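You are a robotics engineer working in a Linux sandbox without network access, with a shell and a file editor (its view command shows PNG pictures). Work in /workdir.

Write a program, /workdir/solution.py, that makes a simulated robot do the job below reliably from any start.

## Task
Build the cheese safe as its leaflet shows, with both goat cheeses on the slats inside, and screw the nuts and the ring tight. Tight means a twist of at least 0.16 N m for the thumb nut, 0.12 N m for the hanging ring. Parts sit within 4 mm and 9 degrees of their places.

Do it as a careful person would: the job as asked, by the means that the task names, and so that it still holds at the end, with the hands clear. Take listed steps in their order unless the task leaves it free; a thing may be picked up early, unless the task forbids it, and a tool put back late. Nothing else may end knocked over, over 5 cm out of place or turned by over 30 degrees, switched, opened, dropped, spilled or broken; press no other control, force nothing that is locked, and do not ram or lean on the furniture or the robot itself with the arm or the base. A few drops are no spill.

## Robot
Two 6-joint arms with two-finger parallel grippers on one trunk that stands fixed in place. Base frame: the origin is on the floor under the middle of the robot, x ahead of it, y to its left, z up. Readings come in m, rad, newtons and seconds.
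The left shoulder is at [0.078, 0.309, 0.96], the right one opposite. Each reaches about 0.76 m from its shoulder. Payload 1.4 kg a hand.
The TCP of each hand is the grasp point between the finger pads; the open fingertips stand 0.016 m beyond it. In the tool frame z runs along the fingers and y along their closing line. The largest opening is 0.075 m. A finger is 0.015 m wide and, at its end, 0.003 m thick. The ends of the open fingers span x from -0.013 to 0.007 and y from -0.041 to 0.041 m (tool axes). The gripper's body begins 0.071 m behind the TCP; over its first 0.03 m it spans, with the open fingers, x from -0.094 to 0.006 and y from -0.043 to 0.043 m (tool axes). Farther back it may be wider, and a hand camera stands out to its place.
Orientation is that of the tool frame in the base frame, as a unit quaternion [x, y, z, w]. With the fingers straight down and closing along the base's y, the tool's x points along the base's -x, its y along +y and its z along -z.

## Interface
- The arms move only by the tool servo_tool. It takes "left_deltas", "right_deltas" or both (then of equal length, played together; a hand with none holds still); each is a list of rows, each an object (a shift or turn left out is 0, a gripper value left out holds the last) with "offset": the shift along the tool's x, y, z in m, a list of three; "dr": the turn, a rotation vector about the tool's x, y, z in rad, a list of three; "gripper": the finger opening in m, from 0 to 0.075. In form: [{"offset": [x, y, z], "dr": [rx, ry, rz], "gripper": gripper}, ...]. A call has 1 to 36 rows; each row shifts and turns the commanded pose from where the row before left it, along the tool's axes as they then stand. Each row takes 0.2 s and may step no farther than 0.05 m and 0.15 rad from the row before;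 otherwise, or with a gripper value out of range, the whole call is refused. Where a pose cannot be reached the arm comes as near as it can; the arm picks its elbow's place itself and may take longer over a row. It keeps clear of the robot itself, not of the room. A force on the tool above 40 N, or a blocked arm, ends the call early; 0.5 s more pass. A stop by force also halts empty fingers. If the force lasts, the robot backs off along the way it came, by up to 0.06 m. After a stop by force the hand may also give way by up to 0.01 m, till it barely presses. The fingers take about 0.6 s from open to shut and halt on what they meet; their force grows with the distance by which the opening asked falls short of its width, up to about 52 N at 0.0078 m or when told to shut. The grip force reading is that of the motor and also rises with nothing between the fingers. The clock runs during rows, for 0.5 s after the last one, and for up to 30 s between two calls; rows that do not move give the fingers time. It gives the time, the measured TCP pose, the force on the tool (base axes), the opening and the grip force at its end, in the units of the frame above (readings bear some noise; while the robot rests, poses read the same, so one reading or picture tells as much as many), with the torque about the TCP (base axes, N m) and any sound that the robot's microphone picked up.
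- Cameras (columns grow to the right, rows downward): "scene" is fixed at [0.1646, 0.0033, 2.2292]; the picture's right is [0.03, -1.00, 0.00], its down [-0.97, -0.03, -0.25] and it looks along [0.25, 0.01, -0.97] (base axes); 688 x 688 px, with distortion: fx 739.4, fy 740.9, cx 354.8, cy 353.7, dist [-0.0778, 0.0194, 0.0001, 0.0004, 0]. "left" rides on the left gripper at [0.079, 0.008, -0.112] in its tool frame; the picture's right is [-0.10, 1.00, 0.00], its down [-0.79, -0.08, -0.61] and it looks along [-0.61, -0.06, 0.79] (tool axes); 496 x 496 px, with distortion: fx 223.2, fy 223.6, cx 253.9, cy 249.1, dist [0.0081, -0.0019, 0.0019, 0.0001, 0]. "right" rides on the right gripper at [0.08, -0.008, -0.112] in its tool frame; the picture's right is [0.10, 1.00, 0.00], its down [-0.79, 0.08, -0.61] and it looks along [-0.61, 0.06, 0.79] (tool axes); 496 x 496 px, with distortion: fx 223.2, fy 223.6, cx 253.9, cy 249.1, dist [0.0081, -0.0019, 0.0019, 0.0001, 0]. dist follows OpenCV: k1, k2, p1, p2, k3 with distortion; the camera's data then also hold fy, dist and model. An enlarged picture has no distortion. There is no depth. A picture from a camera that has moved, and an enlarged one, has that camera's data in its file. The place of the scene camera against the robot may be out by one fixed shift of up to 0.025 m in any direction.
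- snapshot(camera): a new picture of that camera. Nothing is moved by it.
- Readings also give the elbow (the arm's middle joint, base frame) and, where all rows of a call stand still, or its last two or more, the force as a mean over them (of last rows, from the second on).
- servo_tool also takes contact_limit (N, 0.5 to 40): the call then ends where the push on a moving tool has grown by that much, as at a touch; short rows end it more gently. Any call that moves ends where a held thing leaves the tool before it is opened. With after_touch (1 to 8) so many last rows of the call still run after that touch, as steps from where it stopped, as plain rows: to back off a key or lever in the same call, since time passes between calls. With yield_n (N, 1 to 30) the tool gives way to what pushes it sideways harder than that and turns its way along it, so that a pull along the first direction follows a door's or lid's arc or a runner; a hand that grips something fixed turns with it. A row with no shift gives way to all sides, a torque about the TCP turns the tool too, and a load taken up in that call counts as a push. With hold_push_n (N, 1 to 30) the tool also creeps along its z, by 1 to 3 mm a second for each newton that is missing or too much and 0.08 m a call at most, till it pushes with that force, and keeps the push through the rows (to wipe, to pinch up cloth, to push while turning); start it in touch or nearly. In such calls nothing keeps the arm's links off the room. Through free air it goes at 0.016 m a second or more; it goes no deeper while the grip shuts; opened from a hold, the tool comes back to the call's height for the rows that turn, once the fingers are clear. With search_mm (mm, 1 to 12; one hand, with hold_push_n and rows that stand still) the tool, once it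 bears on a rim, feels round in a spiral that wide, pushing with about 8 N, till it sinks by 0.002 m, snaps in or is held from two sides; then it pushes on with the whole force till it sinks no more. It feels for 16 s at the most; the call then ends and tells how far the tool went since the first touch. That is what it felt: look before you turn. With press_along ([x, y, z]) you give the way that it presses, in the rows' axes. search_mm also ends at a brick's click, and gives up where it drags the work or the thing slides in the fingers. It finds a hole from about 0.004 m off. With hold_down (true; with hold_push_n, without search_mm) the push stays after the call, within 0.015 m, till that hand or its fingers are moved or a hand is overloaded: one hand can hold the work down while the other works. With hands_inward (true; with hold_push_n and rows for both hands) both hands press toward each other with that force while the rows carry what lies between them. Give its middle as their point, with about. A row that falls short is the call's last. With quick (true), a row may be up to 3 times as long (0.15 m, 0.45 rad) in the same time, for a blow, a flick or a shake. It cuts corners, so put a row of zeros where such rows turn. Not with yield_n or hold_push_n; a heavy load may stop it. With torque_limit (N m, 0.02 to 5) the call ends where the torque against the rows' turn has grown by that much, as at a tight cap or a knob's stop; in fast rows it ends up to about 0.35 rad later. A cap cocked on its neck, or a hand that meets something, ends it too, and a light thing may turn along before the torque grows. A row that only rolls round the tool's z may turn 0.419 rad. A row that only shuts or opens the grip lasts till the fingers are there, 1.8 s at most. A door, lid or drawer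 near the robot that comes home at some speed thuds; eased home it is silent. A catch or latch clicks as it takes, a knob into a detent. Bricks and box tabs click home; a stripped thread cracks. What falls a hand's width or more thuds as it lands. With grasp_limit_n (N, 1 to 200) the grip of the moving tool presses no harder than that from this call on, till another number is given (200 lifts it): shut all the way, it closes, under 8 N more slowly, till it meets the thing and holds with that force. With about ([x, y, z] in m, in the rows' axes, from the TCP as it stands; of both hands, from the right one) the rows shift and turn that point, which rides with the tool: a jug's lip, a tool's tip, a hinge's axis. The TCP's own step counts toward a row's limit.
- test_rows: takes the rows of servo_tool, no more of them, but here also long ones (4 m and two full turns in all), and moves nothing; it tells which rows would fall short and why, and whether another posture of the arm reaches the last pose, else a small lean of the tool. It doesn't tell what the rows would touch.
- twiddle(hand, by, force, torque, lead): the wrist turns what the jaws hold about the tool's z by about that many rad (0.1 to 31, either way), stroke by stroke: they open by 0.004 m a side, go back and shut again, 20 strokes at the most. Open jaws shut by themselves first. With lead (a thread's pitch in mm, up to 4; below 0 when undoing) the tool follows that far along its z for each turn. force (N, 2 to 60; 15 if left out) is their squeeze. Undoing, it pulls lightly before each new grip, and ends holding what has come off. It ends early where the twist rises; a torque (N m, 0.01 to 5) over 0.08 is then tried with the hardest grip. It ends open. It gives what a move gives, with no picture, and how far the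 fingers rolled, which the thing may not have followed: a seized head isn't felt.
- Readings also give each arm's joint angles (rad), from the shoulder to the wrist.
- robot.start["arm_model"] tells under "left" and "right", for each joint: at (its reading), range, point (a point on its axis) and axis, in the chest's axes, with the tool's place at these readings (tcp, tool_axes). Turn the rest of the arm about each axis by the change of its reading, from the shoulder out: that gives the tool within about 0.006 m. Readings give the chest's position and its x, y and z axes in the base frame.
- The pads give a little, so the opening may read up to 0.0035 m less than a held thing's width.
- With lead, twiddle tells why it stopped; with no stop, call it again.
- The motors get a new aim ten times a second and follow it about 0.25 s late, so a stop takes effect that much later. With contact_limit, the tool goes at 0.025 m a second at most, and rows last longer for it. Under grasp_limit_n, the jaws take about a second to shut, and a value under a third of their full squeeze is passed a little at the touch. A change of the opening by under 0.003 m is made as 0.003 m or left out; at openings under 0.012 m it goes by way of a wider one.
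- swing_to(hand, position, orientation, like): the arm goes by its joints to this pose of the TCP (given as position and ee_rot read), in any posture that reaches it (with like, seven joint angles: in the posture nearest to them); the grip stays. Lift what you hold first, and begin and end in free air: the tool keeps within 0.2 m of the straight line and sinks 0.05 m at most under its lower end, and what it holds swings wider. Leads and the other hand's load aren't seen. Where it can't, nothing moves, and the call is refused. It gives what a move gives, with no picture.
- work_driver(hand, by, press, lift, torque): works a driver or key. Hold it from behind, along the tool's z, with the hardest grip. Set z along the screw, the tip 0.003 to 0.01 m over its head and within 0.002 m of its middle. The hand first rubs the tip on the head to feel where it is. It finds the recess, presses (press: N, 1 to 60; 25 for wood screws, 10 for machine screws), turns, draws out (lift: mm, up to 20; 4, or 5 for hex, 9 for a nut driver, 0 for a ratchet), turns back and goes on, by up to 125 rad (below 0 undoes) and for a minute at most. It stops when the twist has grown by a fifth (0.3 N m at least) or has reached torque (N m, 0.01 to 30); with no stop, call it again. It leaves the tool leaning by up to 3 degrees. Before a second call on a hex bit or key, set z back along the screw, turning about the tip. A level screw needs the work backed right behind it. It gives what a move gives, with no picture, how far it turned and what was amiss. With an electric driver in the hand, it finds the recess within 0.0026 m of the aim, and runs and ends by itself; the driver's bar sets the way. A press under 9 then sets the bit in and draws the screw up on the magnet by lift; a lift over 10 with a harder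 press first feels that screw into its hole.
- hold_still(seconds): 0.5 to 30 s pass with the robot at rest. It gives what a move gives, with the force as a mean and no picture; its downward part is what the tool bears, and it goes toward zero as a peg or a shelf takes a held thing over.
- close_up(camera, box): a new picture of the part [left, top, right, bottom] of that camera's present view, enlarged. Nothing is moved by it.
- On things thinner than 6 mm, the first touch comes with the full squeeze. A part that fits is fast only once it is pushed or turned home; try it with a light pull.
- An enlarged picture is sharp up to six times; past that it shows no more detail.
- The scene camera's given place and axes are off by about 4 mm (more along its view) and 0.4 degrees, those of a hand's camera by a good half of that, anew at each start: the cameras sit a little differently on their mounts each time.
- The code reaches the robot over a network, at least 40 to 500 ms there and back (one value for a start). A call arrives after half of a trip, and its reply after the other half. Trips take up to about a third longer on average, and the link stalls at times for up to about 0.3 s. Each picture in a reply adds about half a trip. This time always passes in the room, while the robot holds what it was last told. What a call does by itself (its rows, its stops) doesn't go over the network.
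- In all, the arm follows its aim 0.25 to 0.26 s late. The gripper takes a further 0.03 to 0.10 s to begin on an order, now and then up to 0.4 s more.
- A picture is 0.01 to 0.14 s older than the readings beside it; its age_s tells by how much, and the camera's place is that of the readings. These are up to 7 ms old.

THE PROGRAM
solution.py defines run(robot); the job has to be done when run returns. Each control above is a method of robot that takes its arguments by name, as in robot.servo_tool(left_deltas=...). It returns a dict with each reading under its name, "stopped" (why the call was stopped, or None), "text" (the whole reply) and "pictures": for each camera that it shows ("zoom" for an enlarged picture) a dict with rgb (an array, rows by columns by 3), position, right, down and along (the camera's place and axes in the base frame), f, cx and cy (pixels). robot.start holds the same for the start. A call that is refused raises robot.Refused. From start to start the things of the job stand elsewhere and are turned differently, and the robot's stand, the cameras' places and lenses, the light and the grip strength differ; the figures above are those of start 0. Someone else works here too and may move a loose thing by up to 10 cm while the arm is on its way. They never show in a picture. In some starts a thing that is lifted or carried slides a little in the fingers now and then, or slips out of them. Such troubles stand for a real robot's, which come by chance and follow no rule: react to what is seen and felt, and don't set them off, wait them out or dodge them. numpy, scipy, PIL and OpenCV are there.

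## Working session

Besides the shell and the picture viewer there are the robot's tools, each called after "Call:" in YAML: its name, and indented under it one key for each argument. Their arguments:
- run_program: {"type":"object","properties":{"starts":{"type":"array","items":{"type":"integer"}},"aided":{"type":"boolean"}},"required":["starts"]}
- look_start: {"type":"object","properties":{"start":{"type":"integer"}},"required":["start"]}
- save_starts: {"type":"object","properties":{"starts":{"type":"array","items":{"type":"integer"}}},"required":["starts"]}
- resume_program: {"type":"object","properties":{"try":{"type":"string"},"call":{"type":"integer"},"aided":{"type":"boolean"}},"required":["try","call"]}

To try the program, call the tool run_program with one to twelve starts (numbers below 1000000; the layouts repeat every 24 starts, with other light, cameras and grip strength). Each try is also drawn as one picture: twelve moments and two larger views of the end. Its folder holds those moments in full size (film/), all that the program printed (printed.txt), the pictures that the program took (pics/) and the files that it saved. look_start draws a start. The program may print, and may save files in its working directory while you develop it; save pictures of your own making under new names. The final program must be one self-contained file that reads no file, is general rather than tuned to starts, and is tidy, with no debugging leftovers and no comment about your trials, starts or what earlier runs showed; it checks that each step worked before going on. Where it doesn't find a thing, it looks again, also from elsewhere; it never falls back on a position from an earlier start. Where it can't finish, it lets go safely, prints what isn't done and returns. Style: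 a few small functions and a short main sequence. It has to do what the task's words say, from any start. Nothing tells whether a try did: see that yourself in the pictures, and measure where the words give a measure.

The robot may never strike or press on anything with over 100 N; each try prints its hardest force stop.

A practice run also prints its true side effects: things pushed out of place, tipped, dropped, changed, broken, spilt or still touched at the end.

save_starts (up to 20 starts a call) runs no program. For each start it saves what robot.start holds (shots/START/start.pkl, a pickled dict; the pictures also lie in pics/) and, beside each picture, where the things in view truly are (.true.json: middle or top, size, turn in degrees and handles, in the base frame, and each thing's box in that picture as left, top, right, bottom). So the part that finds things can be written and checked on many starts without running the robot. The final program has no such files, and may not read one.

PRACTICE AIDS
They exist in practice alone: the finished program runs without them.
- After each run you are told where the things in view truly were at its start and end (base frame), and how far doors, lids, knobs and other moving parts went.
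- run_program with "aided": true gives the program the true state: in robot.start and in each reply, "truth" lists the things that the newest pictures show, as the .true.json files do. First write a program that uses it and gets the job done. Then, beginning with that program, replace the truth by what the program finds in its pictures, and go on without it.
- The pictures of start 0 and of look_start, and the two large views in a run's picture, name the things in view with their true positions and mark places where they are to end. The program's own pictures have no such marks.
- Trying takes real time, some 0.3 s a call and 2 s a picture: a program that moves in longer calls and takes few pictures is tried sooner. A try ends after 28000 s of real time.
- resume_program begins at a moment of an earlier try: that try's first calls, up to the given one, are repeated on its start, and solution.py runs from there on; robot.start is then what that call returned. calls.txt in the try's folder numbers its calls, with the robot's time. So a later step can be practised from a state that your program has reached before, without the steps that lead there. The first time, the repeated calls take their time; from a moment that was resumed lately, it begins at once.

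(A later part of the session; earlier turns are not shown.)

```bash
cd /workdir && cat src/h_cell.py src/i_survey.py
```

```text
# ---------------------------------------------------------------- the robot at its table

STOCK = dict(leaflet=1, roof=1, base=1, rack=1, post=4, cheese=2, slat=4, nut=4, ring=1)


class Cell:
    """The robot, the things that it knows of, and the plain moves and looks."""

    def __init__(self, robot):
        self.robot, self.belief, self.things, self.kept_free = robot, Belief(), [], []
        self.arms = [Arm(robot, name, self.belief) for name in ("left", "right")]
        self.scene = self.belief.add(Camera(robot, "scene"), spread(15, 0.35))
        self.trunk, self.floor = [Body("robot", np.eye(4), shape=shape) for shape in TRUNK], Body("room", flat(0, 0), shape=FLOOR)
        self.stock = [self.belief.add(Body(kind, np.eye(4)), spread(1, 1)) for kind, count in STOCK.items() for _ in range(count)]
        self.base = next(body for body in self.stock if body.kind == "base")
        self.edge, self.ends, self.upset = 0.0, (-1.0, 1.0), False
        for arm in self.arms:
            arm.park = min((arm.park + (more * arm.side, 0, 0, 0, 0, 0) for more in (0, 0.3, 0.6)), key=lambda q: hides(arm, q, self.scene))
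        self.troubles = (Failed, robot.Refused, ValueError, LookupError, cv2.error)

    def measure_table(self, view):
        edge, *self.ends = table_bounds(view, self.bodies())
        self.edge = min([edge] + [body.p[0] for body in self.things])
        self.floor.local = flat(self.edge, 0)

    def inset(self, points):
        """How far these points lie inside the table's outline."""
        return np.min([points[..., 0] - self.edge, points[..., 1] - self.ends[0], self.ends[1] - points[..., 1]], 0)

    @property
    def safe(self):
        return [self.base] + [body for body in self.things if body.seat is not None]

    def other(self, arm):
        return self.arms[arm is self.arms[0]]

    def bodies(self):
        return self.things + self.trunk + [self.floor] + [body for arm in self.arms for body in arm.bodies]

    def obstacles(self, arm):
        return [body for body in self.things if body is not arm.held] + self.trunk + self.other(arm).bodies

    def loose(self, kind):
        return [body for body in self.things if body.kind == kind and body.seat is None]

    def unpack_rack(self):
        """From now on the panels count as things of their own."""
        rack, = self.loose("rack")
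        rack.shape = EMPTY_RACK
        for y, z in RACK_SLOTS:
            panel = self.belief.add(Body("panel", pose(vec(0, y, z) * MM), rack), spread((1.5, 0.7, 0.2), (0.7, 0.2, 0.3)))
            self.belief.attach(panel, None)
            self.things.append(panel)
            self.stock.append(panel)

    def send(self, rows, **options):
        """Plays rows, given by arm, and tells why they were stopped. An arm may fall a little short of their end, but no more."""
        count = max(map(len, rows.values()))
        for first in range(0, count, 36):
            deltas = {arm.name + "_deltas": (own + [{}] * (count - len(own)))[first:first + 36] for arm, own in rows.items()}
            reply = self.robot.servo_tool(**deltas, **options)
            for arm in self.arms:
                arm.read(reply)
            trace("sent", rows, reply)
            if cut := reply["stopped"] or "out of reach" in reply["text"]:
                break
        lags = {arm: difference(arm.aim, arm.reading) for arm in rows}
        for arm, lag in lags.items():
            arm.aim = arm.reading if cut else nudged(arm.aim, 0.3 * np.clip(lag, -spread(2, 0.5), spread(2, 0.5)))
            if arm.held:
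                self.belief.loosen(arm.held, spread(0.3, 0.3))
        if cut and not reply["stopped"] and any((np.abs(lag) > spread(12, 6)).any() for lag in lags.values()):
            raise Failed("an arm does not get where it should")
        return reply["stopped"]

    def move(self, arm, postures, speed=1.0, gap=None):
        """Takes the arm through postures in free air; the fingers go to gap on the way."""
        if leeway(np.array(postures)).min() < -0.08:
            raise Failed(f"the {arm.name} arm does not reach that far")
        rows = arm.rows(postures, speed) + [{}, {}]
        if gap is not None:
            rows[0]["gripper"] = gap
        stopped = self.send({arm: rows})
        if arm.has_lost:
            raise Failed(f"the {arm.held.kind} has slipped out")
        if stopped:
            raise Failed(f"the {arm.name} arm was stopped: {stopped}")

    def slide(self, arm, tool, speed=0.5, gap=None):
        self.move(arm, arm.line(tool), speed, gap)

    def travel(self, arm, goal, gap=None):
        """Goes to a posture by a free way; the other arm gives way if it has to."""
        arm.hand.shape = arm.hand.shape if gap is None else hand_shape(round(gap / MM))
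        way = route(self, arm, goal)
        if way is None and not self.other(arm).parked:
            self.park(self.other(arm))
            way = route(self, arm, goal)
        if way is None:
            raise Failed(f"no free way for the {arm.name} arm")
        if np.abs(np.array(way) - arm.q).max() > 0.01 or gap is not None:
            self.move(arm, way, 0.8 if arm.held else 1.0, gap)

    def park(self, arm):
        """Takes the arm out of the way; a hand that holds something stays over the table."""
        aside = arm.tool(np.r_[0.2 * arm.side, arm.q[1:]])
        goals = [arm.posture(shifted(aside, rise * EZ)) for rise in (0, 0.06, 0.12)] if arm.held else [arm.park] * (not arm.parked)
        for goal in goals:
            if leeway(goal) > 0 and (way := route(self, arm, goal)) is not None:
                return self.move(arm, way)

    def make_room(self, arm, tools):
        """Sends the other arm away if it is near the hand at any of these poses."""
        if clearance(arm, arm.posture(np.array(tools)), self.other(arm).bodies, hand_shape(75)).min() < FAR - MM:
            self.park(self.other(arm))

    def jostle(self, *bodies):
        """Allows for what carrying or touching may have done to these bodies."""
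        for body in bodies:
            self.belief.loosen(body, on_table(1.5, 0.5) * (1, 1, 0, 0, 0, 1) if body is self.base else spread(1.2, 1.2))

    def refit(self, views, subjects, together):
        """Corrects what is believed by these pictures, and gives the merit of each subject that they show."""
        belief, bodies, step = self.belief, self.bodies(), np.zeros(len(self.belief.P))
        for group in [subjects] if together else [[body] for body in subjects]:
            if max(stray(belief, view, group[0]) for view in views) > 10 * MM:
                rough = rough_step(belief, views, group, bodies)
                belief.nudge(rough)
                step += rough
        belief.nudge(-step)
        pairs = fit(belief, views, [body for body in self.things if body.kind != "leaflet"], bodies, first_step=step)
        scores = {body: merit(pairs, views, body, bodies) for body in subjects}
        trace("look", self, views, subjects, list(scores.values()), False)
        return {body: score for body, score in scores.items() if score is not None}

    def settle(self, views, subjects, together=False):
        """Tells whether the subjects are about where they are believed to be, and learns from the pictures if so.
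        Where one fits worse than it did, it is tried whether it has shifted, on the table or between the fingers."""
        belief, before = self.belief, self.belief.state()
        trace("before", self, views, subjects)
        start, scores = before, self.refit(views, subjects, together)
        for body in [body for body in scores if scores[body] < body.merit - 0.12 and not together]:
            best, local = belief.state(), body.local
            belief.restore(start)
            if body.parent in self.arms:
                belief.loosen(body, spread((7, 0.5, 7), (1.5, 7, 1.5)), body.parent.T[:3, :3])
            else:
                belief.loosen(body, on_table(8, 4) if body.seat is None else spread(3, 3))
            loosened, trial = belief.state(), self.refit(views, subjects, together)
            if trial.get(body, 0) > max(scores.get(body, 0) + 0.04 + 10 * body.way_from(local), 1.15):
                start, scores = loosened, trial
                trace("shifted", body.kind)
            else:
                belief.restore(best)
        judged = [score for body, score in scores.items() if body is not subjects[0].parent or subjects[0] not in scores]
        if (np.median if together else min)(judged or [not together]) < 0.9:
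            belief.restore(before)
            return False
        for body, score in scores.items():
            body.merit = score
        return True

    def relocate(self, views, subjects, guesses, doubt, axes=np.eye(3), least=1.1):
        """Fits the first subject anew from each guess, with the others riding on it. Keeps the best fit if it is good.
        In a hand, a fit counts for less the farther the part would have moved."""
        before, results, body, local = self.belief.state(), [], subjects[0], subjects[0].local
        for T, share in itertools.product(guesses, (1, 0.25)):
            self.belief.put(body, T, body.parent, share * doubt, axes)
            score = np.median(list(self.refit(views, subjects, True).values()) or [0])
            score -= min(5 * body.way_from(local), 0.2) * (body.parent in self.arms)
            results.append((score * stands_free(body, body.T, [other for other in self.things if other not in subjects]), self.belief.state()))
            self.belief.restore(before)
        score, state = best_of(results)
        trace("relocated", body.kind, *[float(result[0]) for result in results])
        if score > least:
            self.belief.restore(state)
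        return score > least

    def find_in_hand(self, views, part, least=1.1):
        """Finds out how a part lies between the fingers: it may have turned or slid, and a post held by its corners may have twisted."""
        tool, size = part.parent.T, part.shape.high - part.shape.low
        askew = wrap(np.arctan2(*(tool[:3, 1] @ part.T[:3, 1::-1])), np.pi / 2)
        twists = (0, askew, askew - np.sign(askew) * np.pi / 2) if part.kind == "post" and abs(askew) > 8 * DEG else (0,)
        guesses = [turn(angle * DEG * tool[:3, 1], tool[:3, 3]) @ part.T @ turn(twist * EZ) for twist in twists for angle in (0, 15, -15, 30, -30, 50, -50, 80, -80)]
        guesses += [shifted(part.T, share * size.max() * part.T[:3, size.argmax()]) for share in (0.11, -0.11, 0.22, -0.22)]
        return self.relocate(views, [part], guesses, spread((8, 2, 8), (3, 8, 3)), tool[:3, :3], least)

    def check_way_round(self, views, part):
        """A post or a nut looks much the same when it is turned round, so its grooves or its collar are checked by themselves."""
        if part.kind == "post" and any([read_grooves(self.belief, view, part, self.bodies()) for view in views]):
            raise Failed("the post's grooves face another way")
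        if part.kind == "nut" and part.seat is None:
            before, usual = self.belief.state(), part.merit
            self.belief.relabel(part, turn(np.pi * EX, 8.7 * MM * EZ))
            self.belief.loosen(part, spread(1, 1))
            other_way = self.refit(views, [part], True).get(part, 0)
            trace("way round", usual, other_way)
            if other_way > max(usual + 0.08, 1.35):
                part.merit = 0
                raise Failed("the nut's collar faces the other way")
            self.belief.restore(before)

    def expect(self, cameras, subjects, points=None):
        """Takes a close picture of the subjects with each camera; they have to be about where they are believed to be."""
        points = np.vstack([carry(body.T, body.shape.corners) for body in subjects]) if points is None else points
        part, held = subjects[0], subjects[0].parent in self.arms
        for _ in range(2):
            views, usual = [camera.zoom(points, 0.17 if camera is self.scene else 0.45) for camera in cameras], min(part.merit - 0.1, 1.45)
            fits = self.settle(views, subjects)
            if held and (part.merit < usual or not fits) and self.find_in_hand(views, part, max(fits * part.merit + 0.08, 1.2)):
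                fits = self.settle(views, subjects)
            if fits and (part.merit > (1.0 if part.kind == "cheese" else 1.12) or not held):
                return self.check_way_round(views, part)
        part.merit = 0
        raise Failed(f"the {part.kind} is not where it should be")


# ---------------------------------------------------------------- taking stock

TABLE_CORNERS = np.array([(x, y, TABLE_Z) for x in (0.15, 1.0) for y in (-0.7, 0.65)])


def missing(cell):
    return [body for body in cell.stock if body not in cell.things]


def find_safe(cell):
    """Checks that the safe stands where it stood, and looks for it round that place if it does not."""
    view = cell.scene.zoom(carry(cell.base.T, cell.base.shape.corners * 1.2), 0.17)
    cell.belief.loosen(cell.base, on_table(3, 1.5) * (1, 1, 0, 0, 0, 1))
    if not cell.settle([view], cell.safe, together=True):
        view = cell.scene.zoom(carry(cell.base.T, cell.base.shape.corners * (2.2, 2.2, 1)))
        guesses = [shifted(cell.base.T, (x, y, 0)) for x, y in itertools.product((-0.06, 0, 0.06), repeat=2)]
        if not cell.relocate([view], cell.safe, guesses, on_table(25, 10)):
            raise Failed("the safe is not found")


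def ways_to_lie(part, place, level):
    return [flat(*place[:2], yaw_of(part.T) + yaw * DEG, level) @ rest for rest, step, span in LOOKS[part.kind][1] for yaw in range(0, span, max(step, 45))]


def find_on_table(cell):
    find(cell, cell.scene.zoom(TABLE_CORNERS), missing(cell), 1.08)


def find_on_safe(cell):
    """Looks for the parts that were last on the safe or over it: near that place, at several levels and turned about."""
    for part in missing(cell):
        if part.kind in SEATS and np.abs(carry(inverse(cell.base.T), part.p)[:2]).max() < 0.12:
            view = cell.scene.zoom(part.p + 0.09 * np.array(CORNERS), 0.17)
            below = part.p + vec(0, 0, 0.02) + 0.01 * np.array([*CORNERS, 0 * EZ])
            levels = {round(point[2] - cast(cell.things, point, -EZ[None])[0][0], 2) for point in below}
            guesses = [part.T] + [T for level in levels for T in ways_to_lie(part, part.p, level)]
            cell.things.append(part)
            if not cell.relocate([view], [part], guesses, spread((12, 12, 4), (5, 5, 12))):
                cell.things.remove(part)


def inspect(cell, part):
    """Finds out by a look from the side how a part lies that has turned up. Tells whether it is there at all."""
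    middle, cameras = carry(part.T, part.shape.middle), [cell.scene]
    points = middle + (part.shape.reach + 0.01) * unit(RANDOM.normal(size=(30, 3)) * (1, 1, 0.5))
    for arm in sorted(cell.arms, key=lambda arm: -arm.side * middle[1]):
        posture = None if arm.held else viewpoint(cell, arm, np.maximum(points, (-9, -9, middle[2])), 0.18 + part.shape.reach, middle - cell.scene.p)
        if posture is not None and len(cameras) == 1:
            cell.travel(arm, posture)
            cameras.insert(0, arm.camera)
    views, part.merit = [camera.zoom(points, 0.17 if camera is cell.scene else 0.3) for camera in cameras], 0
    if cell.settle(views, [part]) and part.merit > 1.45 and part.kind != "nut":
        return True
    guesses = [part.T] + ways_to_lie(part, middle, TABLE_Z + max(table_gaps(part.shape, part.T), 0))
    return cell.relocate(views, [part], guesses, spread((6, 6, 2), (4, 4, 15)), least=1.22)


def look_round(cell, arm, spot, rise=0.1):
    """A wide look at a spot of the table with a hand's camera: it tells the arm's errors and shows hidden parts."""
    posture = viewpoint(cell, arm, spot + 0.08 * np.array(CORNERS) + rise * EZ, 0.3, lowest=0.22)
    if posture is None:
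        return
    cell.travel(arm, posture)
    view, bodies = arm.camera.zoom(spot, 1.0), cell.bodies()
    if arm.camera.white is None:
        arm.camera.white = table_white(view, bodies)
    subjects = [body for body in cell.things if in_view(view, body) and body.kind != "leaflet"]
    if subjects and cell.settle([view], subjects, together=True):
        for post in cell.loose("post"):
            read_grooves(cell.belief, view, post, bodies)
        find(cell, view, missing(cell))


def search(cell):
    """Looks for missing parts with the hands' cameras: where they last were, then all over the table."""
    wanted = [body for body in missing(cell) if body.kind != "leaflet"]
    spots = [body.p * (1, 1, 0) for body in wanted if body.p.any()]
    spots += [vec(cell.edge + x, y, 0) for y in (-0.1, 0.1, -0.3, 0.3, -0.52, 0.5) for x in (0.06, 0.26, 0.44)]
    for spot in spots:
        if any(body not in cell.things for body in wanted) and not any(arm.held for arm in cell.arms):
            look_round(cell, cell.arms[int(spot[1] < 0)], spot + TABLE_Z * EZ, 0.03)


def find_missing(cell):
    """Tries one way after another to find what is missing, and inspects each loose part that turns up."""
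    for way in (find_on_table, find_on_safe, search):
        if wanted := missing(cell):
            way(cell)
        for part in [part for part in wanted if part in cell.things and part.kind in SEATS and seat_of(cell, part) is None]:
            if not inspect(cell, part):
                cell.things.remove(part)
        for arm in cell.arms:
            cell.park(arm)


def unfinished(cell):
    """The parts that are in no hand and belong to a step which is not done."""
    return [part for part in cell.things if part.kind in undone(cell) and part.parent not in cell.arms and not part.tight]


def take_stock(cell):
    """With the arms out of the way, checks that each thing is in its place and finds those that are not."""
    for arm in cell.arms:
        cell.park(arm)
    if cell.base not in cell.things:
        return
    find_safe(cell)
    for part in unfinished(cell):
        if not (part.merit and cell.settle([cell.scene.zoom(carry(part.T, part.shape.corners), 0.17)], [part])):
            cell.things.remove(part)
            trace("gone", part.kind, part.p * 1e3)
    find_missing(cell)
    cell.things += [part for part in missing(cell) if part.seat is not None]
    for part in unfinished(cell):
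        part.merit = 2.0
        note_seated(cell, part)


def first_survey(cell):
    """Finds all things in the scene picture, and checks them with the hands' cameras."""
    for arm in cell.arms:
        cell.park(arm)
    view = cell.scene.zoom(TABLE_CORNERS)
    cell.scene.white = table_white(view, cell.bodies())
    cell.measure_table(view)
    find(cell, view, missing(cell))
    for arm in cell.arms:
        for ahead, aside in ((0.25, 0.1), (0.15, 0.35), (0.2, -0.05)):
            look_round(cell, arm, vec(cell.edge + ahead, aside * arm.side, TABLE_Z))
        cell.park(arm)
    cell.measure_table(view)
    find_missing(cell)
    if not (cell.loose("base") and cell.loose("rack")):
        raise Failed("the base or the rack is not found")
    cell.unpack_rack()
    return True
```

```bash
cd /workdir && cat src/k_base.py src/l_screw.py src/y_job.py src/z_main.py; cat devhead.py m1.py xlib.py m8.py strip.py
```

```text
# ---------------------------------------------------------------- bringing the base within reach

def work_place(cell, y):
    """The arms reach over the safe only when it stands near the table's edge."""
    yaw = yaw_of(cell.base.T)
    return flat(max(cell.edge + 0.097, min(cell.base.p[0], 0.41)), np.clip(y, -0.22, 0.12), yaw - wrap(yaw, np.pi))


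def on_the_table(cell):
    return [part for kind in SEATS if kind != "panel" for part in cell.loose(kind)]


def in_the_way(cell, goal):
    poses = np.array([between(cell.base.T, goal, share) for share in np.linspace(0, 1, 12)])
    return [part for part in on_the_table(cell) if gaps(cell.base.shape, poses[1:], [part]).min() < 0.008]


def aside_leg(cell, part, base):
    """The carry to a free place from which a part can later be fitted."""
    return first_leg(cell, [part], [Spot(cell, part, base @ seat, ABOVE[part.kind]) for seat in SEATS[part.kind]], direct=False)


def put_aside(cell, parts, base):
    """Moves one of these parts to a free place."""
    for part in parts:
        if leg := aside_leg(cell, part, base):
            take(cell, leg)
            return set_down(cell, leg.arm, leg.target)
    raise Failed("no way to clear the ground")


def rod_holds(cell, goal):
    """For each arm, a hold on the near rod on its side that lasts all the way to the goal."""
    choices = []
    for arm in cell.arms:
        rod = max(CORNERS, key=lambda corner: cell.base.T[:3, :3] @ corner @ (-1, arm.side, 0)) * 78.1 * MM + 0.112 * EZ
        tools = np.array([heading_pose(carry(cell.base.T, rod), -arm.side * heading * DEG, pitch * DEG) @ pose(-6 * MM * EZ)
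                          for heading in range(25, 80, 8) for pitch in range(0, 60, 6)])
        holds = inverse(cell.base.T) @ tools
        ways = arm.posture(np.array([shifted(tools, HOVER * EZ), tools, goal @ holds]))
        off_middle = (arm.side * (tools[:, 1, :3] @ hand_shape(32).corners.T + tools[:, 1, 3:] - cell.base.p[1])).min(1)
        cost = tightness(leeway(ways).min(0), 0.15) + 0.5 * (1 + tools[:, 2, 2]) + 2 * np.exp(-off_middle / 0.012)
        for postures in ways[1:]:
            cost += tightness(clearance(arm, postures, [body for body in cell.things if body is not cell.base] + cell.trunk, hand_shape(32)), 6 * MM)
        if not np.isfinite(cost.min()):
            raise Failed("no way to take hold of the base")
        choices.append(holds[cost.argmin()])
    return choices


def drag_base(cell, goal):
    """Slides the base along the table by its two near rods."""
    base, holds = cell.base, dict(zip(cell.arms, rod_holds(cell, goal)))
    cell.make_room(cell.arms[0], [base.T @ holds[cell.arms[0]]])
    for arm, hold in holds.items():
        look = functools.partial(cell.expect, [arm.camera], [base])
        cell.jostle(base)
        come_down(cell, arm, lambda: base.T @ hold, HOVER, 0.032, look, spread(3, 4))
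        line_up(cell, arm, lambda: base.T @ hold, look, spread(1.2, 3), 2)
    cell.send({arm: [dict(gripper=0.0), {}] for arm in holds}, grasp_limit_n=200)
    if min(arm.gap for arm in holds) < 2 * MM:
        raise Failed("the fingers missed a rod")
    for _ in range(3):
        start, count = base.T, int(np.abs(difference(base.T, goal) / spread(12, 3)).max()) + 1
        ways = {arm: [between(start, goal, k / count) @ inverse(start) @ arm.T for k in range(1, count + 1)] for arm in holds}
        stopped = cell.send({arm: arm.rows(arm.posture(np.array(way))) + [{}, {}] for arm, way in ways.items()})
        middles = [(arm.T @ inverse(hold))[:2, 3] for arm, hold in holds.items()]
        cell.belief.put(base, flat(*np.mean(middles, 0), yaw_of(start if stopped else goal)), None, on_table(5, 2))
        cell.expect([arm.camera for arm in holds] + [cell.scene], [base])
        trace("dragged", difference(goal, base.T) / spread(1, 1))
        if stopped or np.linalg.norm(base.p - goal[:3, 3]) < 4 * MM:
            break
    cell.send({arm: [dict(gripper=0.022)] for arm in holds})
    cell.jostle(base)
    for arm in holds:
        draw_back(cell, arm, 0.05)


def bring_base(cell, y):
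    """Clears the way and slides the base to the work place. Tells whether it stands there."""
    empty_hands(cell)
    goal = work_place(cell, y)
    cell.kept_free = [Body("room", shifted(goal, 0.1 * EX), shape=KEPT_FREE)]
    if cell.base.p[0] < max(goal[0, 3] + 0.008, 0.44) and np.abs(difference(cell.base.T, goal) / spread(35, 10)).max() < 1:
        return True
    if parts := in_the_way(cell, goal):
        put_aside(cell, parts, goal)
    else:
        drag_base(cell, goal)
    return False


# ---------------------------------------------------------------- screwing

LEAD = MM / (2 * np.pi)
HEADINGS = 48
# The width across which a part is turned, and the turn after which it can be taken in the same way again.
KNURL = dict(nut=(24 * MM, 1e-6), ring=(35.5 * MM, np.pi / 2))
# The twist at which a stroke ends (N m), and the squeeze under which the pads slip on a nut at about that twist (N).
TIGHT, SLIPPING_GRIP = 0.3, 40


def turning_room(cell, part, T):
    """The spot of a part on its thread, and by arm, heading and grip how far the tool can turn clockwise there."""
    spot = Spot(cell, part, T, 0.008, turns=yaws(HEADINGS))
    spot.check()
    free = spot.costs - spot.dislike < 2.2
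    return spot, (np.cumprod([np.roll(free, k, 1) for k in range(HEADINGS)], 0).sum(0) - 1) * 2 * np.pi / HEADINGS


def seat_spot(cell, part, T):
    """The spot at a seat. On a thread, grips count for more the farther they can turn."""
    if part.kind not in KNURL:
        return Spot(cell, part, T, ABOVE[part.kind])
    spot = Spot(cell, part, T, ABOVE[part.kind], turns=yaws(HEADINGS))
    spot.check()
    room = turning_room(cell, part, T)[1]
    spot.costs += 4 * np.exp(-room / 1.2) + np.where(room < 0.5, np.inf, 0)
    return spot


def axis_of(cell, part):
    return cell.base.T @ pose((inverse(cell.base.T) @ part.T)[:3, 3])


def swing(cell, arm, axis, tool, angle, speed=1.0, gap=None, **options):
    """Turns the tool clockwise about an upright axis, sinking as the thread does. Tells why it was stopped."""
    shares = np.linspace(0, 1, int(abs(angle) / (0.122 * speed)) + 2)[1:]
    tools = [shifted(turn(-share * angle * EZ, axis[:3, 3]) @ tool, -share * angle * LEAD * EZ) for share in shares]
    return cell.send({arm: [dict(gripper=gap)] * (gap is not None) + arm.rows(arm.posture(np.array(tools))) + [{}, {}]}, **options)


def plan_strokes(cell, part):
    """The arm, the first hold and the span of the longest stroke; an arm that is near has the advantage."""
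    axis, (width, period) = axis_of(cell, part), KNURL[part.kind]
    spot, room = turning_room(cell, part, axis)
    near = np.array([np.linalg.norm(arm.p - part.p) < 0.07 for arm in cell.arms])[:, None, None]
    worth = np.minimum(room, 3.6) + 0.01 * room - 0.6 * spot.dislike + 0.5 * near
    usable = np.isclose(spot.grips.widths, width) & (room > period + 0.3)
    if not usable.any():
        raise Failed(f"no room to turn the {part.kind}")
    number, heading, grip = np.unravel_index(np.where(usable, worth, -np.inf).argmax(), room.shape)
    arm, tool = cell.arms[number], spot.tools[heading, grip]
    trace("strokes", arm.name, room[number, heading, grip] / DEG, "pitch", np.arccos(min(1, -tool[2, 2])) / DEG)
    span = room[number, heading, grip]
    return SimpleNamespace(part=part, arm=arm, hold=inverse(axis) @ tool, span=span, period=period * (1 + (span > 2 * period + 0.05)),
                           gap=width + 13 * MM, done=None)


def reach_back(cell, plan):
    """Brings the open fingers round the part, as far back in the stroke as they can take it."""
    arm, part = plan.arm, plan.part

    def skip():
        closing = inverse(part.T) @ axis_of(cell, part) @ plan.hold
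        return np.arctan2(-closing[0, 1], closing[1, 1]) % plan.period

    def look():
        cell.expect([arm.camera], [part, cell.base], carry(part.T, part.shape.middle + 0.035 * np.array(CORNERS)))

    def wanted():
        return axis_of(cell, part) @ turn(-(done + wrap(skip() - done, plan.period)) * EZ) @ plan.hold

    done = skip()
    if plan.done is None:
        cell.make_room(arm, [axis_of(cell, part) @ turn(-share * plan.span * EZ) @ plan.hold for share in (0, 0.3, 0.7, 1)])
        come_down(cell, arm, wanted, 0.6 * part.shape.high[2] + 0.016, plan.gap, look, spread(3, 3))
    elif swing(cell, arm, axis_of(cell, part), axis_of(cell, part) @ turn(-plan.done * EZ) @ plan.hold, done - plan.done, gap=plan.gap):
        raise Failed(f"the {arm.name} arm was stopped")
    cell.jostle(cell.base)
    line_up(cell, arm, wanted, look, spread(1.3, 3), 2)
    plan.done = done


def stroke(cell, plan, force, speed, most=np.inf, **options):
    """Grips the part and turns it by one stroke. Gives the angle, and whether the twist stopped it."""
    arm, part = plan.arm, plan.part
    reach_back(cell, plan)
    cell.send({arm: [dict(gripper=0.0)]}, grasp_limit_n=force)
    if arm.gap < 3 * MM:
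        raise Failed(f"the fingers missed the {part.kind}")
    gap, before, axis, angle = arm.gap, arm.T, axis_of(cell, part), min(plan.span - plan.done, most)
    stopped = swing(cell, arm, axis, axis @ turn(-plan.done * EZ) @ plan.hold, angle, speed, **options)
    angle += wrap(-yaw_of(arm.T @ inverse(before)) - angle + 1.5) - 1.5
    plan.done += angle
    note_turned(cell, arm, part, angle)
    trace("stroke", part.kind, force, angle / DEG, "twist", arm.twist, "height", height_of(part) * 1e3, "turns", part.turns, (stopped or "")[:30])
    return angle, bool(stopped) and arm.gap > gap - 4 * MM


def height_of(part):
    """How far a part on its thread stands over its seat."""
    return part.local[2, 3] - SEATS[part.kind][part.seat][2, 3]


def note_turned(cell, arm, part, angle):
    """Lets the part follow the stroke. A ring that is not held by its rim lies flat between the fingers."""
    part.turns += angle / (2 * np.pi)
    sink, slip = np.clip(height_of(part), 0, max(angle, 0) * LEAD), 0
    if part.kind == "ring" and arm.gap < 28 * MM:
        closing = (inverse(part.T) @ arm.T)[:2, 1]
        slip = wrap(np.arctan2(-closing[0], closing[1]) + angle, np.pi)
    cell.belief.relabel(part, pose(-sink * EZ, rotation((slip - angle) * EZ)))
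    cell.belief.loosen(part, spread((0.15, 0.15, 0.4), (0.2, 0.2, 3)))


def start_thread(cell, arm, seat):
    """Sets the held part on its thread, gives it a first turn and lets it go."""
    part = arm.held
    over, look = offer(cell, arm, seat)
    lower(cell, arm, over, look, 11 * MM, 5 * MM, True)
    tool = over(5 * MM) @ inverse(part.local)
    way = arm.posture(np.array([turn(-angle * EZ, over(0)[:3, 3]) @ tool for angle in np.arange(0, 3.6, 0.1)]))
    others = [body for body in cell.things if body is not part] + cell.trunk
    free = (leeway(way) > 0.08) & (clearance(arm, way, others, arm.hand.shape) > MM)
    cell.make_room(arm, np.r_[[tool], arm.tool(way[free])])
    angle = 0.1 * max(np.cumprod(free).sum() - 1, 0)
    swing(cell, arm, over(0), tool, angle)
    trace("started", angle / DEG)
    let_go(cell, arm)
    cell.belief.put(part, over(6 * MM) @ turn(-angle * EZ), cell.base, spread((0.7, 0.7, 1), (1, 1, 4)))
    part.turns = angle / (2 * np.pi)


def screw_down(cell, part):
    """Runs a part down its thread with a light grip, then turns it with the hardest one till the twist stops it twice."""
    plan, stops, most = plan_strokes(cell, part), 0, part.turns + 9
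    for _ in range(70):
        hard = stops or height_of(part) < 2.4 * MM or part.turns > 4.6
        angle, stopped = stroke(cell, plan, *((200, 0.6) if hard else (10, 1.0)), torque_limit=TIGHT)
        stops = (stops + 1 if angle < 12 * DEG else 1) if stopped else 0
        part.tight = stops >= 2 and height_of(part) < 2.8 * MM
        if part.tight or stops > 4 or part.turns > most:
            break
    if part.tight and part.kind == "nut":
        stroke(cell, plan, SLIPPING_GRIP, 0.4, 30 * DEG)
    open_and_rise(cell, plan.arm, part)
    if not part.tight:
        raise Failed(f"the {part.kind} does not come tight")



# ---------------------------------------------------------------- the job

def advance(cell, kind):
    """One step with a part of this kind: a carry to its seat or to a better place to take it from, or screwing it down."""
    if kind in KNURL and (started := [part for part in cell.safe if part.kind == kind and not part.tight]):
        return screw_down(cell, started[0])
    holder = next((arm for arm in cell.arms if arm.held), None)
    parts = [holder.held] if holder else cell.loose(kind)
    if not parts:
        raise Failed(f"a {kind} is not found")
    ends = [seat_spot(cell, parts[0], cell.base.T @ SEATS[kind][k]) for k in open_seats(cell, kind) if parts[0].kind == kind]
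    leg = held_leg(cell, holder, ends) if holder else first_leg(cell, parts, ends)
    if leg is None:
        return fetch(cell, parts)
    seat = inverse(cell.base.T) @ leg.target
    if not holder:
        take(cell, leg)
    if leg.goal is None:
        return set_down(cell, leg.arm, leg.target)
    (start_thread if kind in KNURL else insert)(cell, leg.arm, seat)
    cell.expect([leg.arm.camera], [leg.part, cell.base], carry(leg.part.T, leg.part.shape.corners * 1.3))
    trace("seated", kind, difference(seat, leg.part.local) / spread(1, 1))
    if not note_seated(cell, leg.part):
        raise Failed(f"the {kind} is not in its seat")


def undone(cell):
    """The kinds of parts that are still to be fitted, in the leaflet's order."""
    done = [part.kind for part in cell.safe if part.tight or part.kind not in KNURL]
    return [kind for kind in SEATS if done.count(kind) < len(SEATS[kind])]


def check_load(cell, arm):
    part, arm.held.merit = arm.held, 2.0
    points = np.r_[carry(part.T, part.shape.corners * 1.3), arm.p + 0.03 * np.array(CORNERS)]
    if not cell.find_in_hand([arm.camera.zoom(points, 0.6), cell.scene.zoom(points, 0.17)], part):
        raise Failed(f"the {part.kind} is not seen in the hand")


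def free_hands(cell):
    """Takes the hands away from what they touch, and finds out what they still hold."""
    for arm in cell.arms:
        arm.mishaps, arm.errand = arm.mishaps + [arm.errand] * (arm.errand is not None), None
        if arm.has_lost:
            part, arm.held = arm.held, None
            cell.belief.attach(part, None)
            cell.things.remove(part)
        if arm.held:
            draw_back(cell, arm, lift_of(cell, arm.held))
            check_load(cell, arm)
        elif clearance(arm, arm.q[None], cell.things + missing(cell))[0] < 0.015:
            cell.send({arm: [dict(gripper=min(arm.gap + 12 * MM, 0.075))]})
            draw_back(cell, arm, 0.05)


def persist(cell, step, *details, tries=8):
    """Repeats a step till it tells that its work is done. After a step that went wrong, first finds out anew where everything is."""
    failures = 0
    for _ in range(150):
        try:
            if cell.upset:
                free_hands(cell)
                take_stock(cell)
            for arm in cell.arms:
                arm.errand = None
            done = step(cell, *details)
            failures, cell.upset = 0, False
        except cell.troubles as trouble:
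            trace("trouble", repr(trouble))
            done, failures, cell.upset = False, failures + 1, True
            if failures == tries:
                raise Failed(trouble) from trouble
        if not cell.upset: trace("step", cell, step.__name__, undone(cell)[:1])
        if done:
            return
    raise Failed("the work makes no headway")


def lay_out(cell):
    """Brings the base within reach, and all parts. Where the base is in the way of that, it goes to one side."""
    for y in cell.base.p[1] + vec(0, 0.09, -0.07):
        with contextlib.suppress(Failed):
            persist(cell, bring_base, y)
            return persist(cell, fetch_awkward, tries=3)


def build(cell):
    """Does the next step of the leaflet. Tells whether all are done."""
    for kind in undone(cell)[:1]:
        advance(cell, kind)
    return not undone(cell)


def lower_and_leave(cell):
    """Leaves what a hand still holds on whatever lies under it, and takes the arms away."""
    for arm in cell.arms:
        if arm.held:
            way = arm.line(shifted(arm.T, -0.4 * EZ), spacing=2 * MM)
            free = (clearance(arm, way, cell.obstacles(arm)) > 0) & (leeway(way) > 0)
            cell.move(arm, way[:np.cumprod(free).sum() + 1], 0.3)
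            let_go(cell, arm)
        cell.park(arm)


def stand_clear(cell):
    for step in [free_hands] * cell.upset + [empty_hands, lower_and_leave]:
        with contextlib.suppress(*cell.troubles):
            step(cell)



def run(robot):
    cell = Cell(robot)
    try:
        persist(cell, first_survey, tries=3)
        lay_out(cell)
        persist(cell, build)
        print("The cheese safe is built.")
    except Failed as trouble:
        print(f"Giving up: {trouble}. Not done: {', '.join(undone(cell))}.")
    stand_clear(cell)
import pickle, time, os, sys, traceback
np.set_printoptions(precision=1, suppress=True, linewidth=170)
class Counted:
    def __init__(s, robot, n=0): s.r, s.n, s.t, s.truth = robot, n, 0, None; s.start, s.Refused = robot.start, robot.Refused
    def __getattr__(s, name):
        def call(**k):
            r = getattr(s.r, name)(**k); s.n += 1; s.t = r.get('time_s', s.t); s.last = r
            if r.get('truth'): s.truth = r['truth']
            return r
        return call
DEV = SimpleNamespace(robot=None, t0=time.time(), log=None, cell=None)
def dev_overlay(view, bodies, allb):
    im = np.ascontiguousarray(view.rgb).copy()
    for b in bodies:
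        if not len(b.shape.marks) or not in_view(view, b): continue
        n, pix, nor, s = visible_marks(view, b, allb)
        for u, nn in zip(pix, nor):
            t = np.array([nn[1], -nn[0]]) * 1.5
            cv2.line(im, tuple(int(v * 16) for v in u - t), tuple(int(v * 16) for v in u + t), (0, 255, 0), 1, cv2.LINE_AA, 4)
    return im
def dump_state(cell):
    fr = cell.belief.frames; num = lambda f: None if f is None else fr.index(f)
    return dict(P=cell.belief.P.copy(), edge=cell.edge, ends=cell.ends, things=[num(b) for b in cell.things], kept=[b.T for b in cell.kept_free],
        frames=[dict(local=f.local, parent=num(f.parent), kind=getattr(f, 'kind', None), held=num(getattr(f, 'held', None)), nominal=getattr(f, 'nominal', None),
                     **{k: getattr(f, k) for k in ('seat', 'merit', 'grooves', 'white', 'errors', 'read_q', 'reading', 'aim', 'gap', 'width', 'force', 'tight', 'turns', 'mishaps') if hasattr(f, k)}) for f in fr])
def load_state(cell, st):
    B = cell.belief
    while len(B.frames) < len(st['frames']):
        cell.stock.append(B.add(Body('panel', np.eye(4)), spread(1, 1)))
        for b in cell.stock:
            if b.kind == 'rack': b.shape = EMPTY_RACK
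    fr = B.frames; get = lambda k: None if k is None else fr[k]
    if len(st['P']) != len(B.P):
        F = []
        for f, d in zip(fr, st['frames']):
            if isinstance(f, Arm):
                M = np.r_[np.eye(24), -f.shoulder_terms[:, :24]]; d['errors'] = M @ d['errors']; F.append(M)
            else: F.append(np.eye(6))
        F = block_diag(*F); st['P'] = F @ st['P'] @ F.T
    B.P = st['P'].copy(); cell.floor.local = flat(st['edge'], 0); cell.edge = st['edge']; cell.ends = st.get('ends', (-.7, .5)); cell.things = [fr[k] for k in st['things']]
    cell.kept_free = [Body('room', T, shape=KEPT_FREE) for T in st['kept']]
    for f, d in zip(fr, st['frames']):
        vars(f).update({k: v for k, v in d.items() if k not in ('parent', 'held', 'kind', 'nominal')}); f.parent = get(d['parent'])
        if isinstance(f, Camera): f.nominal = d['nominal']
        if isinstance(f, Arm):
            f.held = get(d['held']); f.terms = f.error_terms(f.read_q); f.hand.shape = hand_shape(round(f.gap / MM)); f.nudge(0)
def trace(tag, *a):
    if DEV.robot is None: return
    n = DEV.robot.n
    if DEV.log is None: DEV.log = open('log.txt', 'w'); os.makedirs('dbg', exist_ok=True)
    def fmt(x): return '%.3g' % x if isinstance(x, (float, np.floating)) else str(x)
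    if tag == 'sent':
        rows, r = a
        a = [f"{arm.name[0]}{len(o)} F{np.round(arm.force).astype(int)} g{arm.gap*1e3:.1f}" for arm, o in rows.items()] + [r['stopped'] or '']
        extra = [l for l in r['text'].split('\n') if 'sound' in l.lower() or 'hear' in l.lower() or 'micro' in l.lower() or 'reach' in l.lower()]
        a += extra
    if tag == 'before':
        pickle.dump((dump_state(a[0]), [v.camera.name for v in a[1]], [a[0].belief.frames.index(b) for b in a[2]]), open(f'dbg/pre{n}.pkl', 'wb')); return
    if tag == 'look':
        cell, views, subjects, scores, widen = a; allb = cell.bodies()
        ims = [cv2.resize(dev_overlay(v, cell.things, allb), (496, 496), interpolation=cv2.INTER_AREA) for v in views]
        cv2.imwrite(f'dbg/{n:04d}{"w" * os.path.exists(f"dbg/{n:04d}.jpg")}.jpg', np.hstack(ims)[..., ::-1])
        a = ['+'.join(v.camera.name[0] for v in views)] + ['%s %.2f' % (b.kind, -1 if s is None else s) for b, s in zip(subjects, scores)][:8] + ['W'] * widen
    if tag == 'trouble':
        pickle.dump(dump_state(DEV.cell), open(f'dbg/trouble{n}.pkl', 'wb'))
        if not a[0].startswith('Failed'): DEV.log.write(traceback.format_exc())
    if tag == 'step':
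        pickle.dump(dump_state(a[0]), open(f'dbg/step{n}.pkl', 'wb')); a = a[1:]
    line = '%d t%.0f r%.0f %s %s' % (n, DEV.robot.t, time.time() - DEV.t0, tag, ' '.join(map(fmt, a)))
    DEV.log.write(line + '\n'); DEV.log.flush()
    DEV.troubles = getattr(DEV, 'troubles', []) + [a[0]] * (tag == 'trouble')
    if tag == 'end' or tag == 'trouble' and len(DEV.troubles) <= 7: print(line[:130])
    if tag == 'trouble' and (len(DEV.troubles) > 22 or DEV.troubles[-5:] == [a[0]] * 5): raise RuntimeError('dev abort')

def job(cell, *stages):
    try:
        for stage in stages: stage(cell)
        trace('end', 'DONE')
    except Failed as trouble:
        trace('end', 'FAILED', trouble, undone(cell))
    except Exception as e:
        DEV.log.write(traceback.format_exc()); trace('end', 'CRASH', repr(e))
    stand_clear(cell)
def s_survey(cell):
    persist(cell, first_survey, tries=3); trace('step', cell, 'surveyed', [b.kind for b in missing(cell)])
def s_lay(cell):
    lay_out(cell); trace('step', cell, 'laid out', cell.base.p * 1e3)
def s_build(cell): persist(cell, build)
def run(robot):
    pickle.dump(robot.start, open('start.pkl', 'wb'))
    DEV.robot = robot = Counted(robot); cell = DEV.cell = Cell(robot)
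    job(cell, s_survey, s_lay, s_build)
def tell(tag, part, arm):
    t = DEV.robot.truth or []
    t = t['things'] if isinstance(t, dict) else t
    near = [x for x in t if np.linalg.norm(vec(*x['centre'])[:2] - part.p[:2]) < 0.02 and ('nut' in x['name'] or 'ring' in x['name'])]
    roof = [x for x in t if 'roof' in x['name']]
    trace(tag, (inverse(DEV.cell.base.T) @ part.T)[:3, 3] * 1e3, 'base', DEV.cell.base.p * 1e3, [{k: v for k, v in x.items() if k not in ('box', 'name', 'size')} for x in near], [(x['centre'], x['yaw']) for x in roof])
def resumed(robot, n, run):
    import glob
    run = glob.glob(f'/workdir/runs/{run}*')[0]
    start = run + '/start.pkl' if os.path.exists(run + '/start.pkl') else f'/workdir/shots/{int(run.split("start")[1]) % 24}/start.pkl'
    DEV.robot = robot = Counted(robot, n); robot.start = pickle.load(open(start, 'rb')); pickle.dump(robot.start, open('start.pkl', 'wb'))
    cell = DEV.cell = Cell(robot); load_state(cell, pickle.load(open(glob.glob(f'{run}/dbg/step{n}.pkl') and f'{run}/dbg/step{n}.pkl' or f'{run}/dbg/trouble{n}.pkl', 'rb')))
    cell.send({arm: [{}] for arm in cell.arms}); return cell

def job(cell, *stages):
    try:
        for stage in stages: stage(cell)
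        trace('end', 'DONE')
    except Failed as trouble:
        trace('end', 'FAILED', trouble, undone(cell))
    except Exception as e:
        DEV.log.write(traceback.format_exc()); trace('end', 'CRASH', repr(e))
    stand_clear(cell)
def s_survey(cell):
    persist(cell, first_survey, tries=3); trace('step', cell, 'surveyed', [b.kind for b in missing(cell)])
def s_lay(cell):
    lay_out(cell); trace('step', cell, 'laid out', cell.base.p * 1e3)
def s_build(cell): persist(cell, build)
def run(robot):
    cell = resumed(robot, 943, '030_start104')
    job(cell, s_build)
"""src/*.py -> final solution.py, without the trace lines."""
import glob, re, sys, ast
text = ''
for f in sorted(glob.glob('/workdir/src/[a-z]_*.py')):
    text += open(f).read().strip('\n') + '\n\n\n'
lines = [l for l in text.split('\n') if not re.match(r'\s*(if not cell.upset: )?trace\(', l)]
text = re.sub(r'\n{4,}', '\n\n\n', '\n'.join(lines)).rstrip('\n') + '\n'
assert 'trace' not in text
ast.parse(text)
open(sys.argv[1] if len(sys.argv) > 1 else '/workdir/solution.py', 'w').write(text)
print(len(text.split('\n')), 'lines')
```

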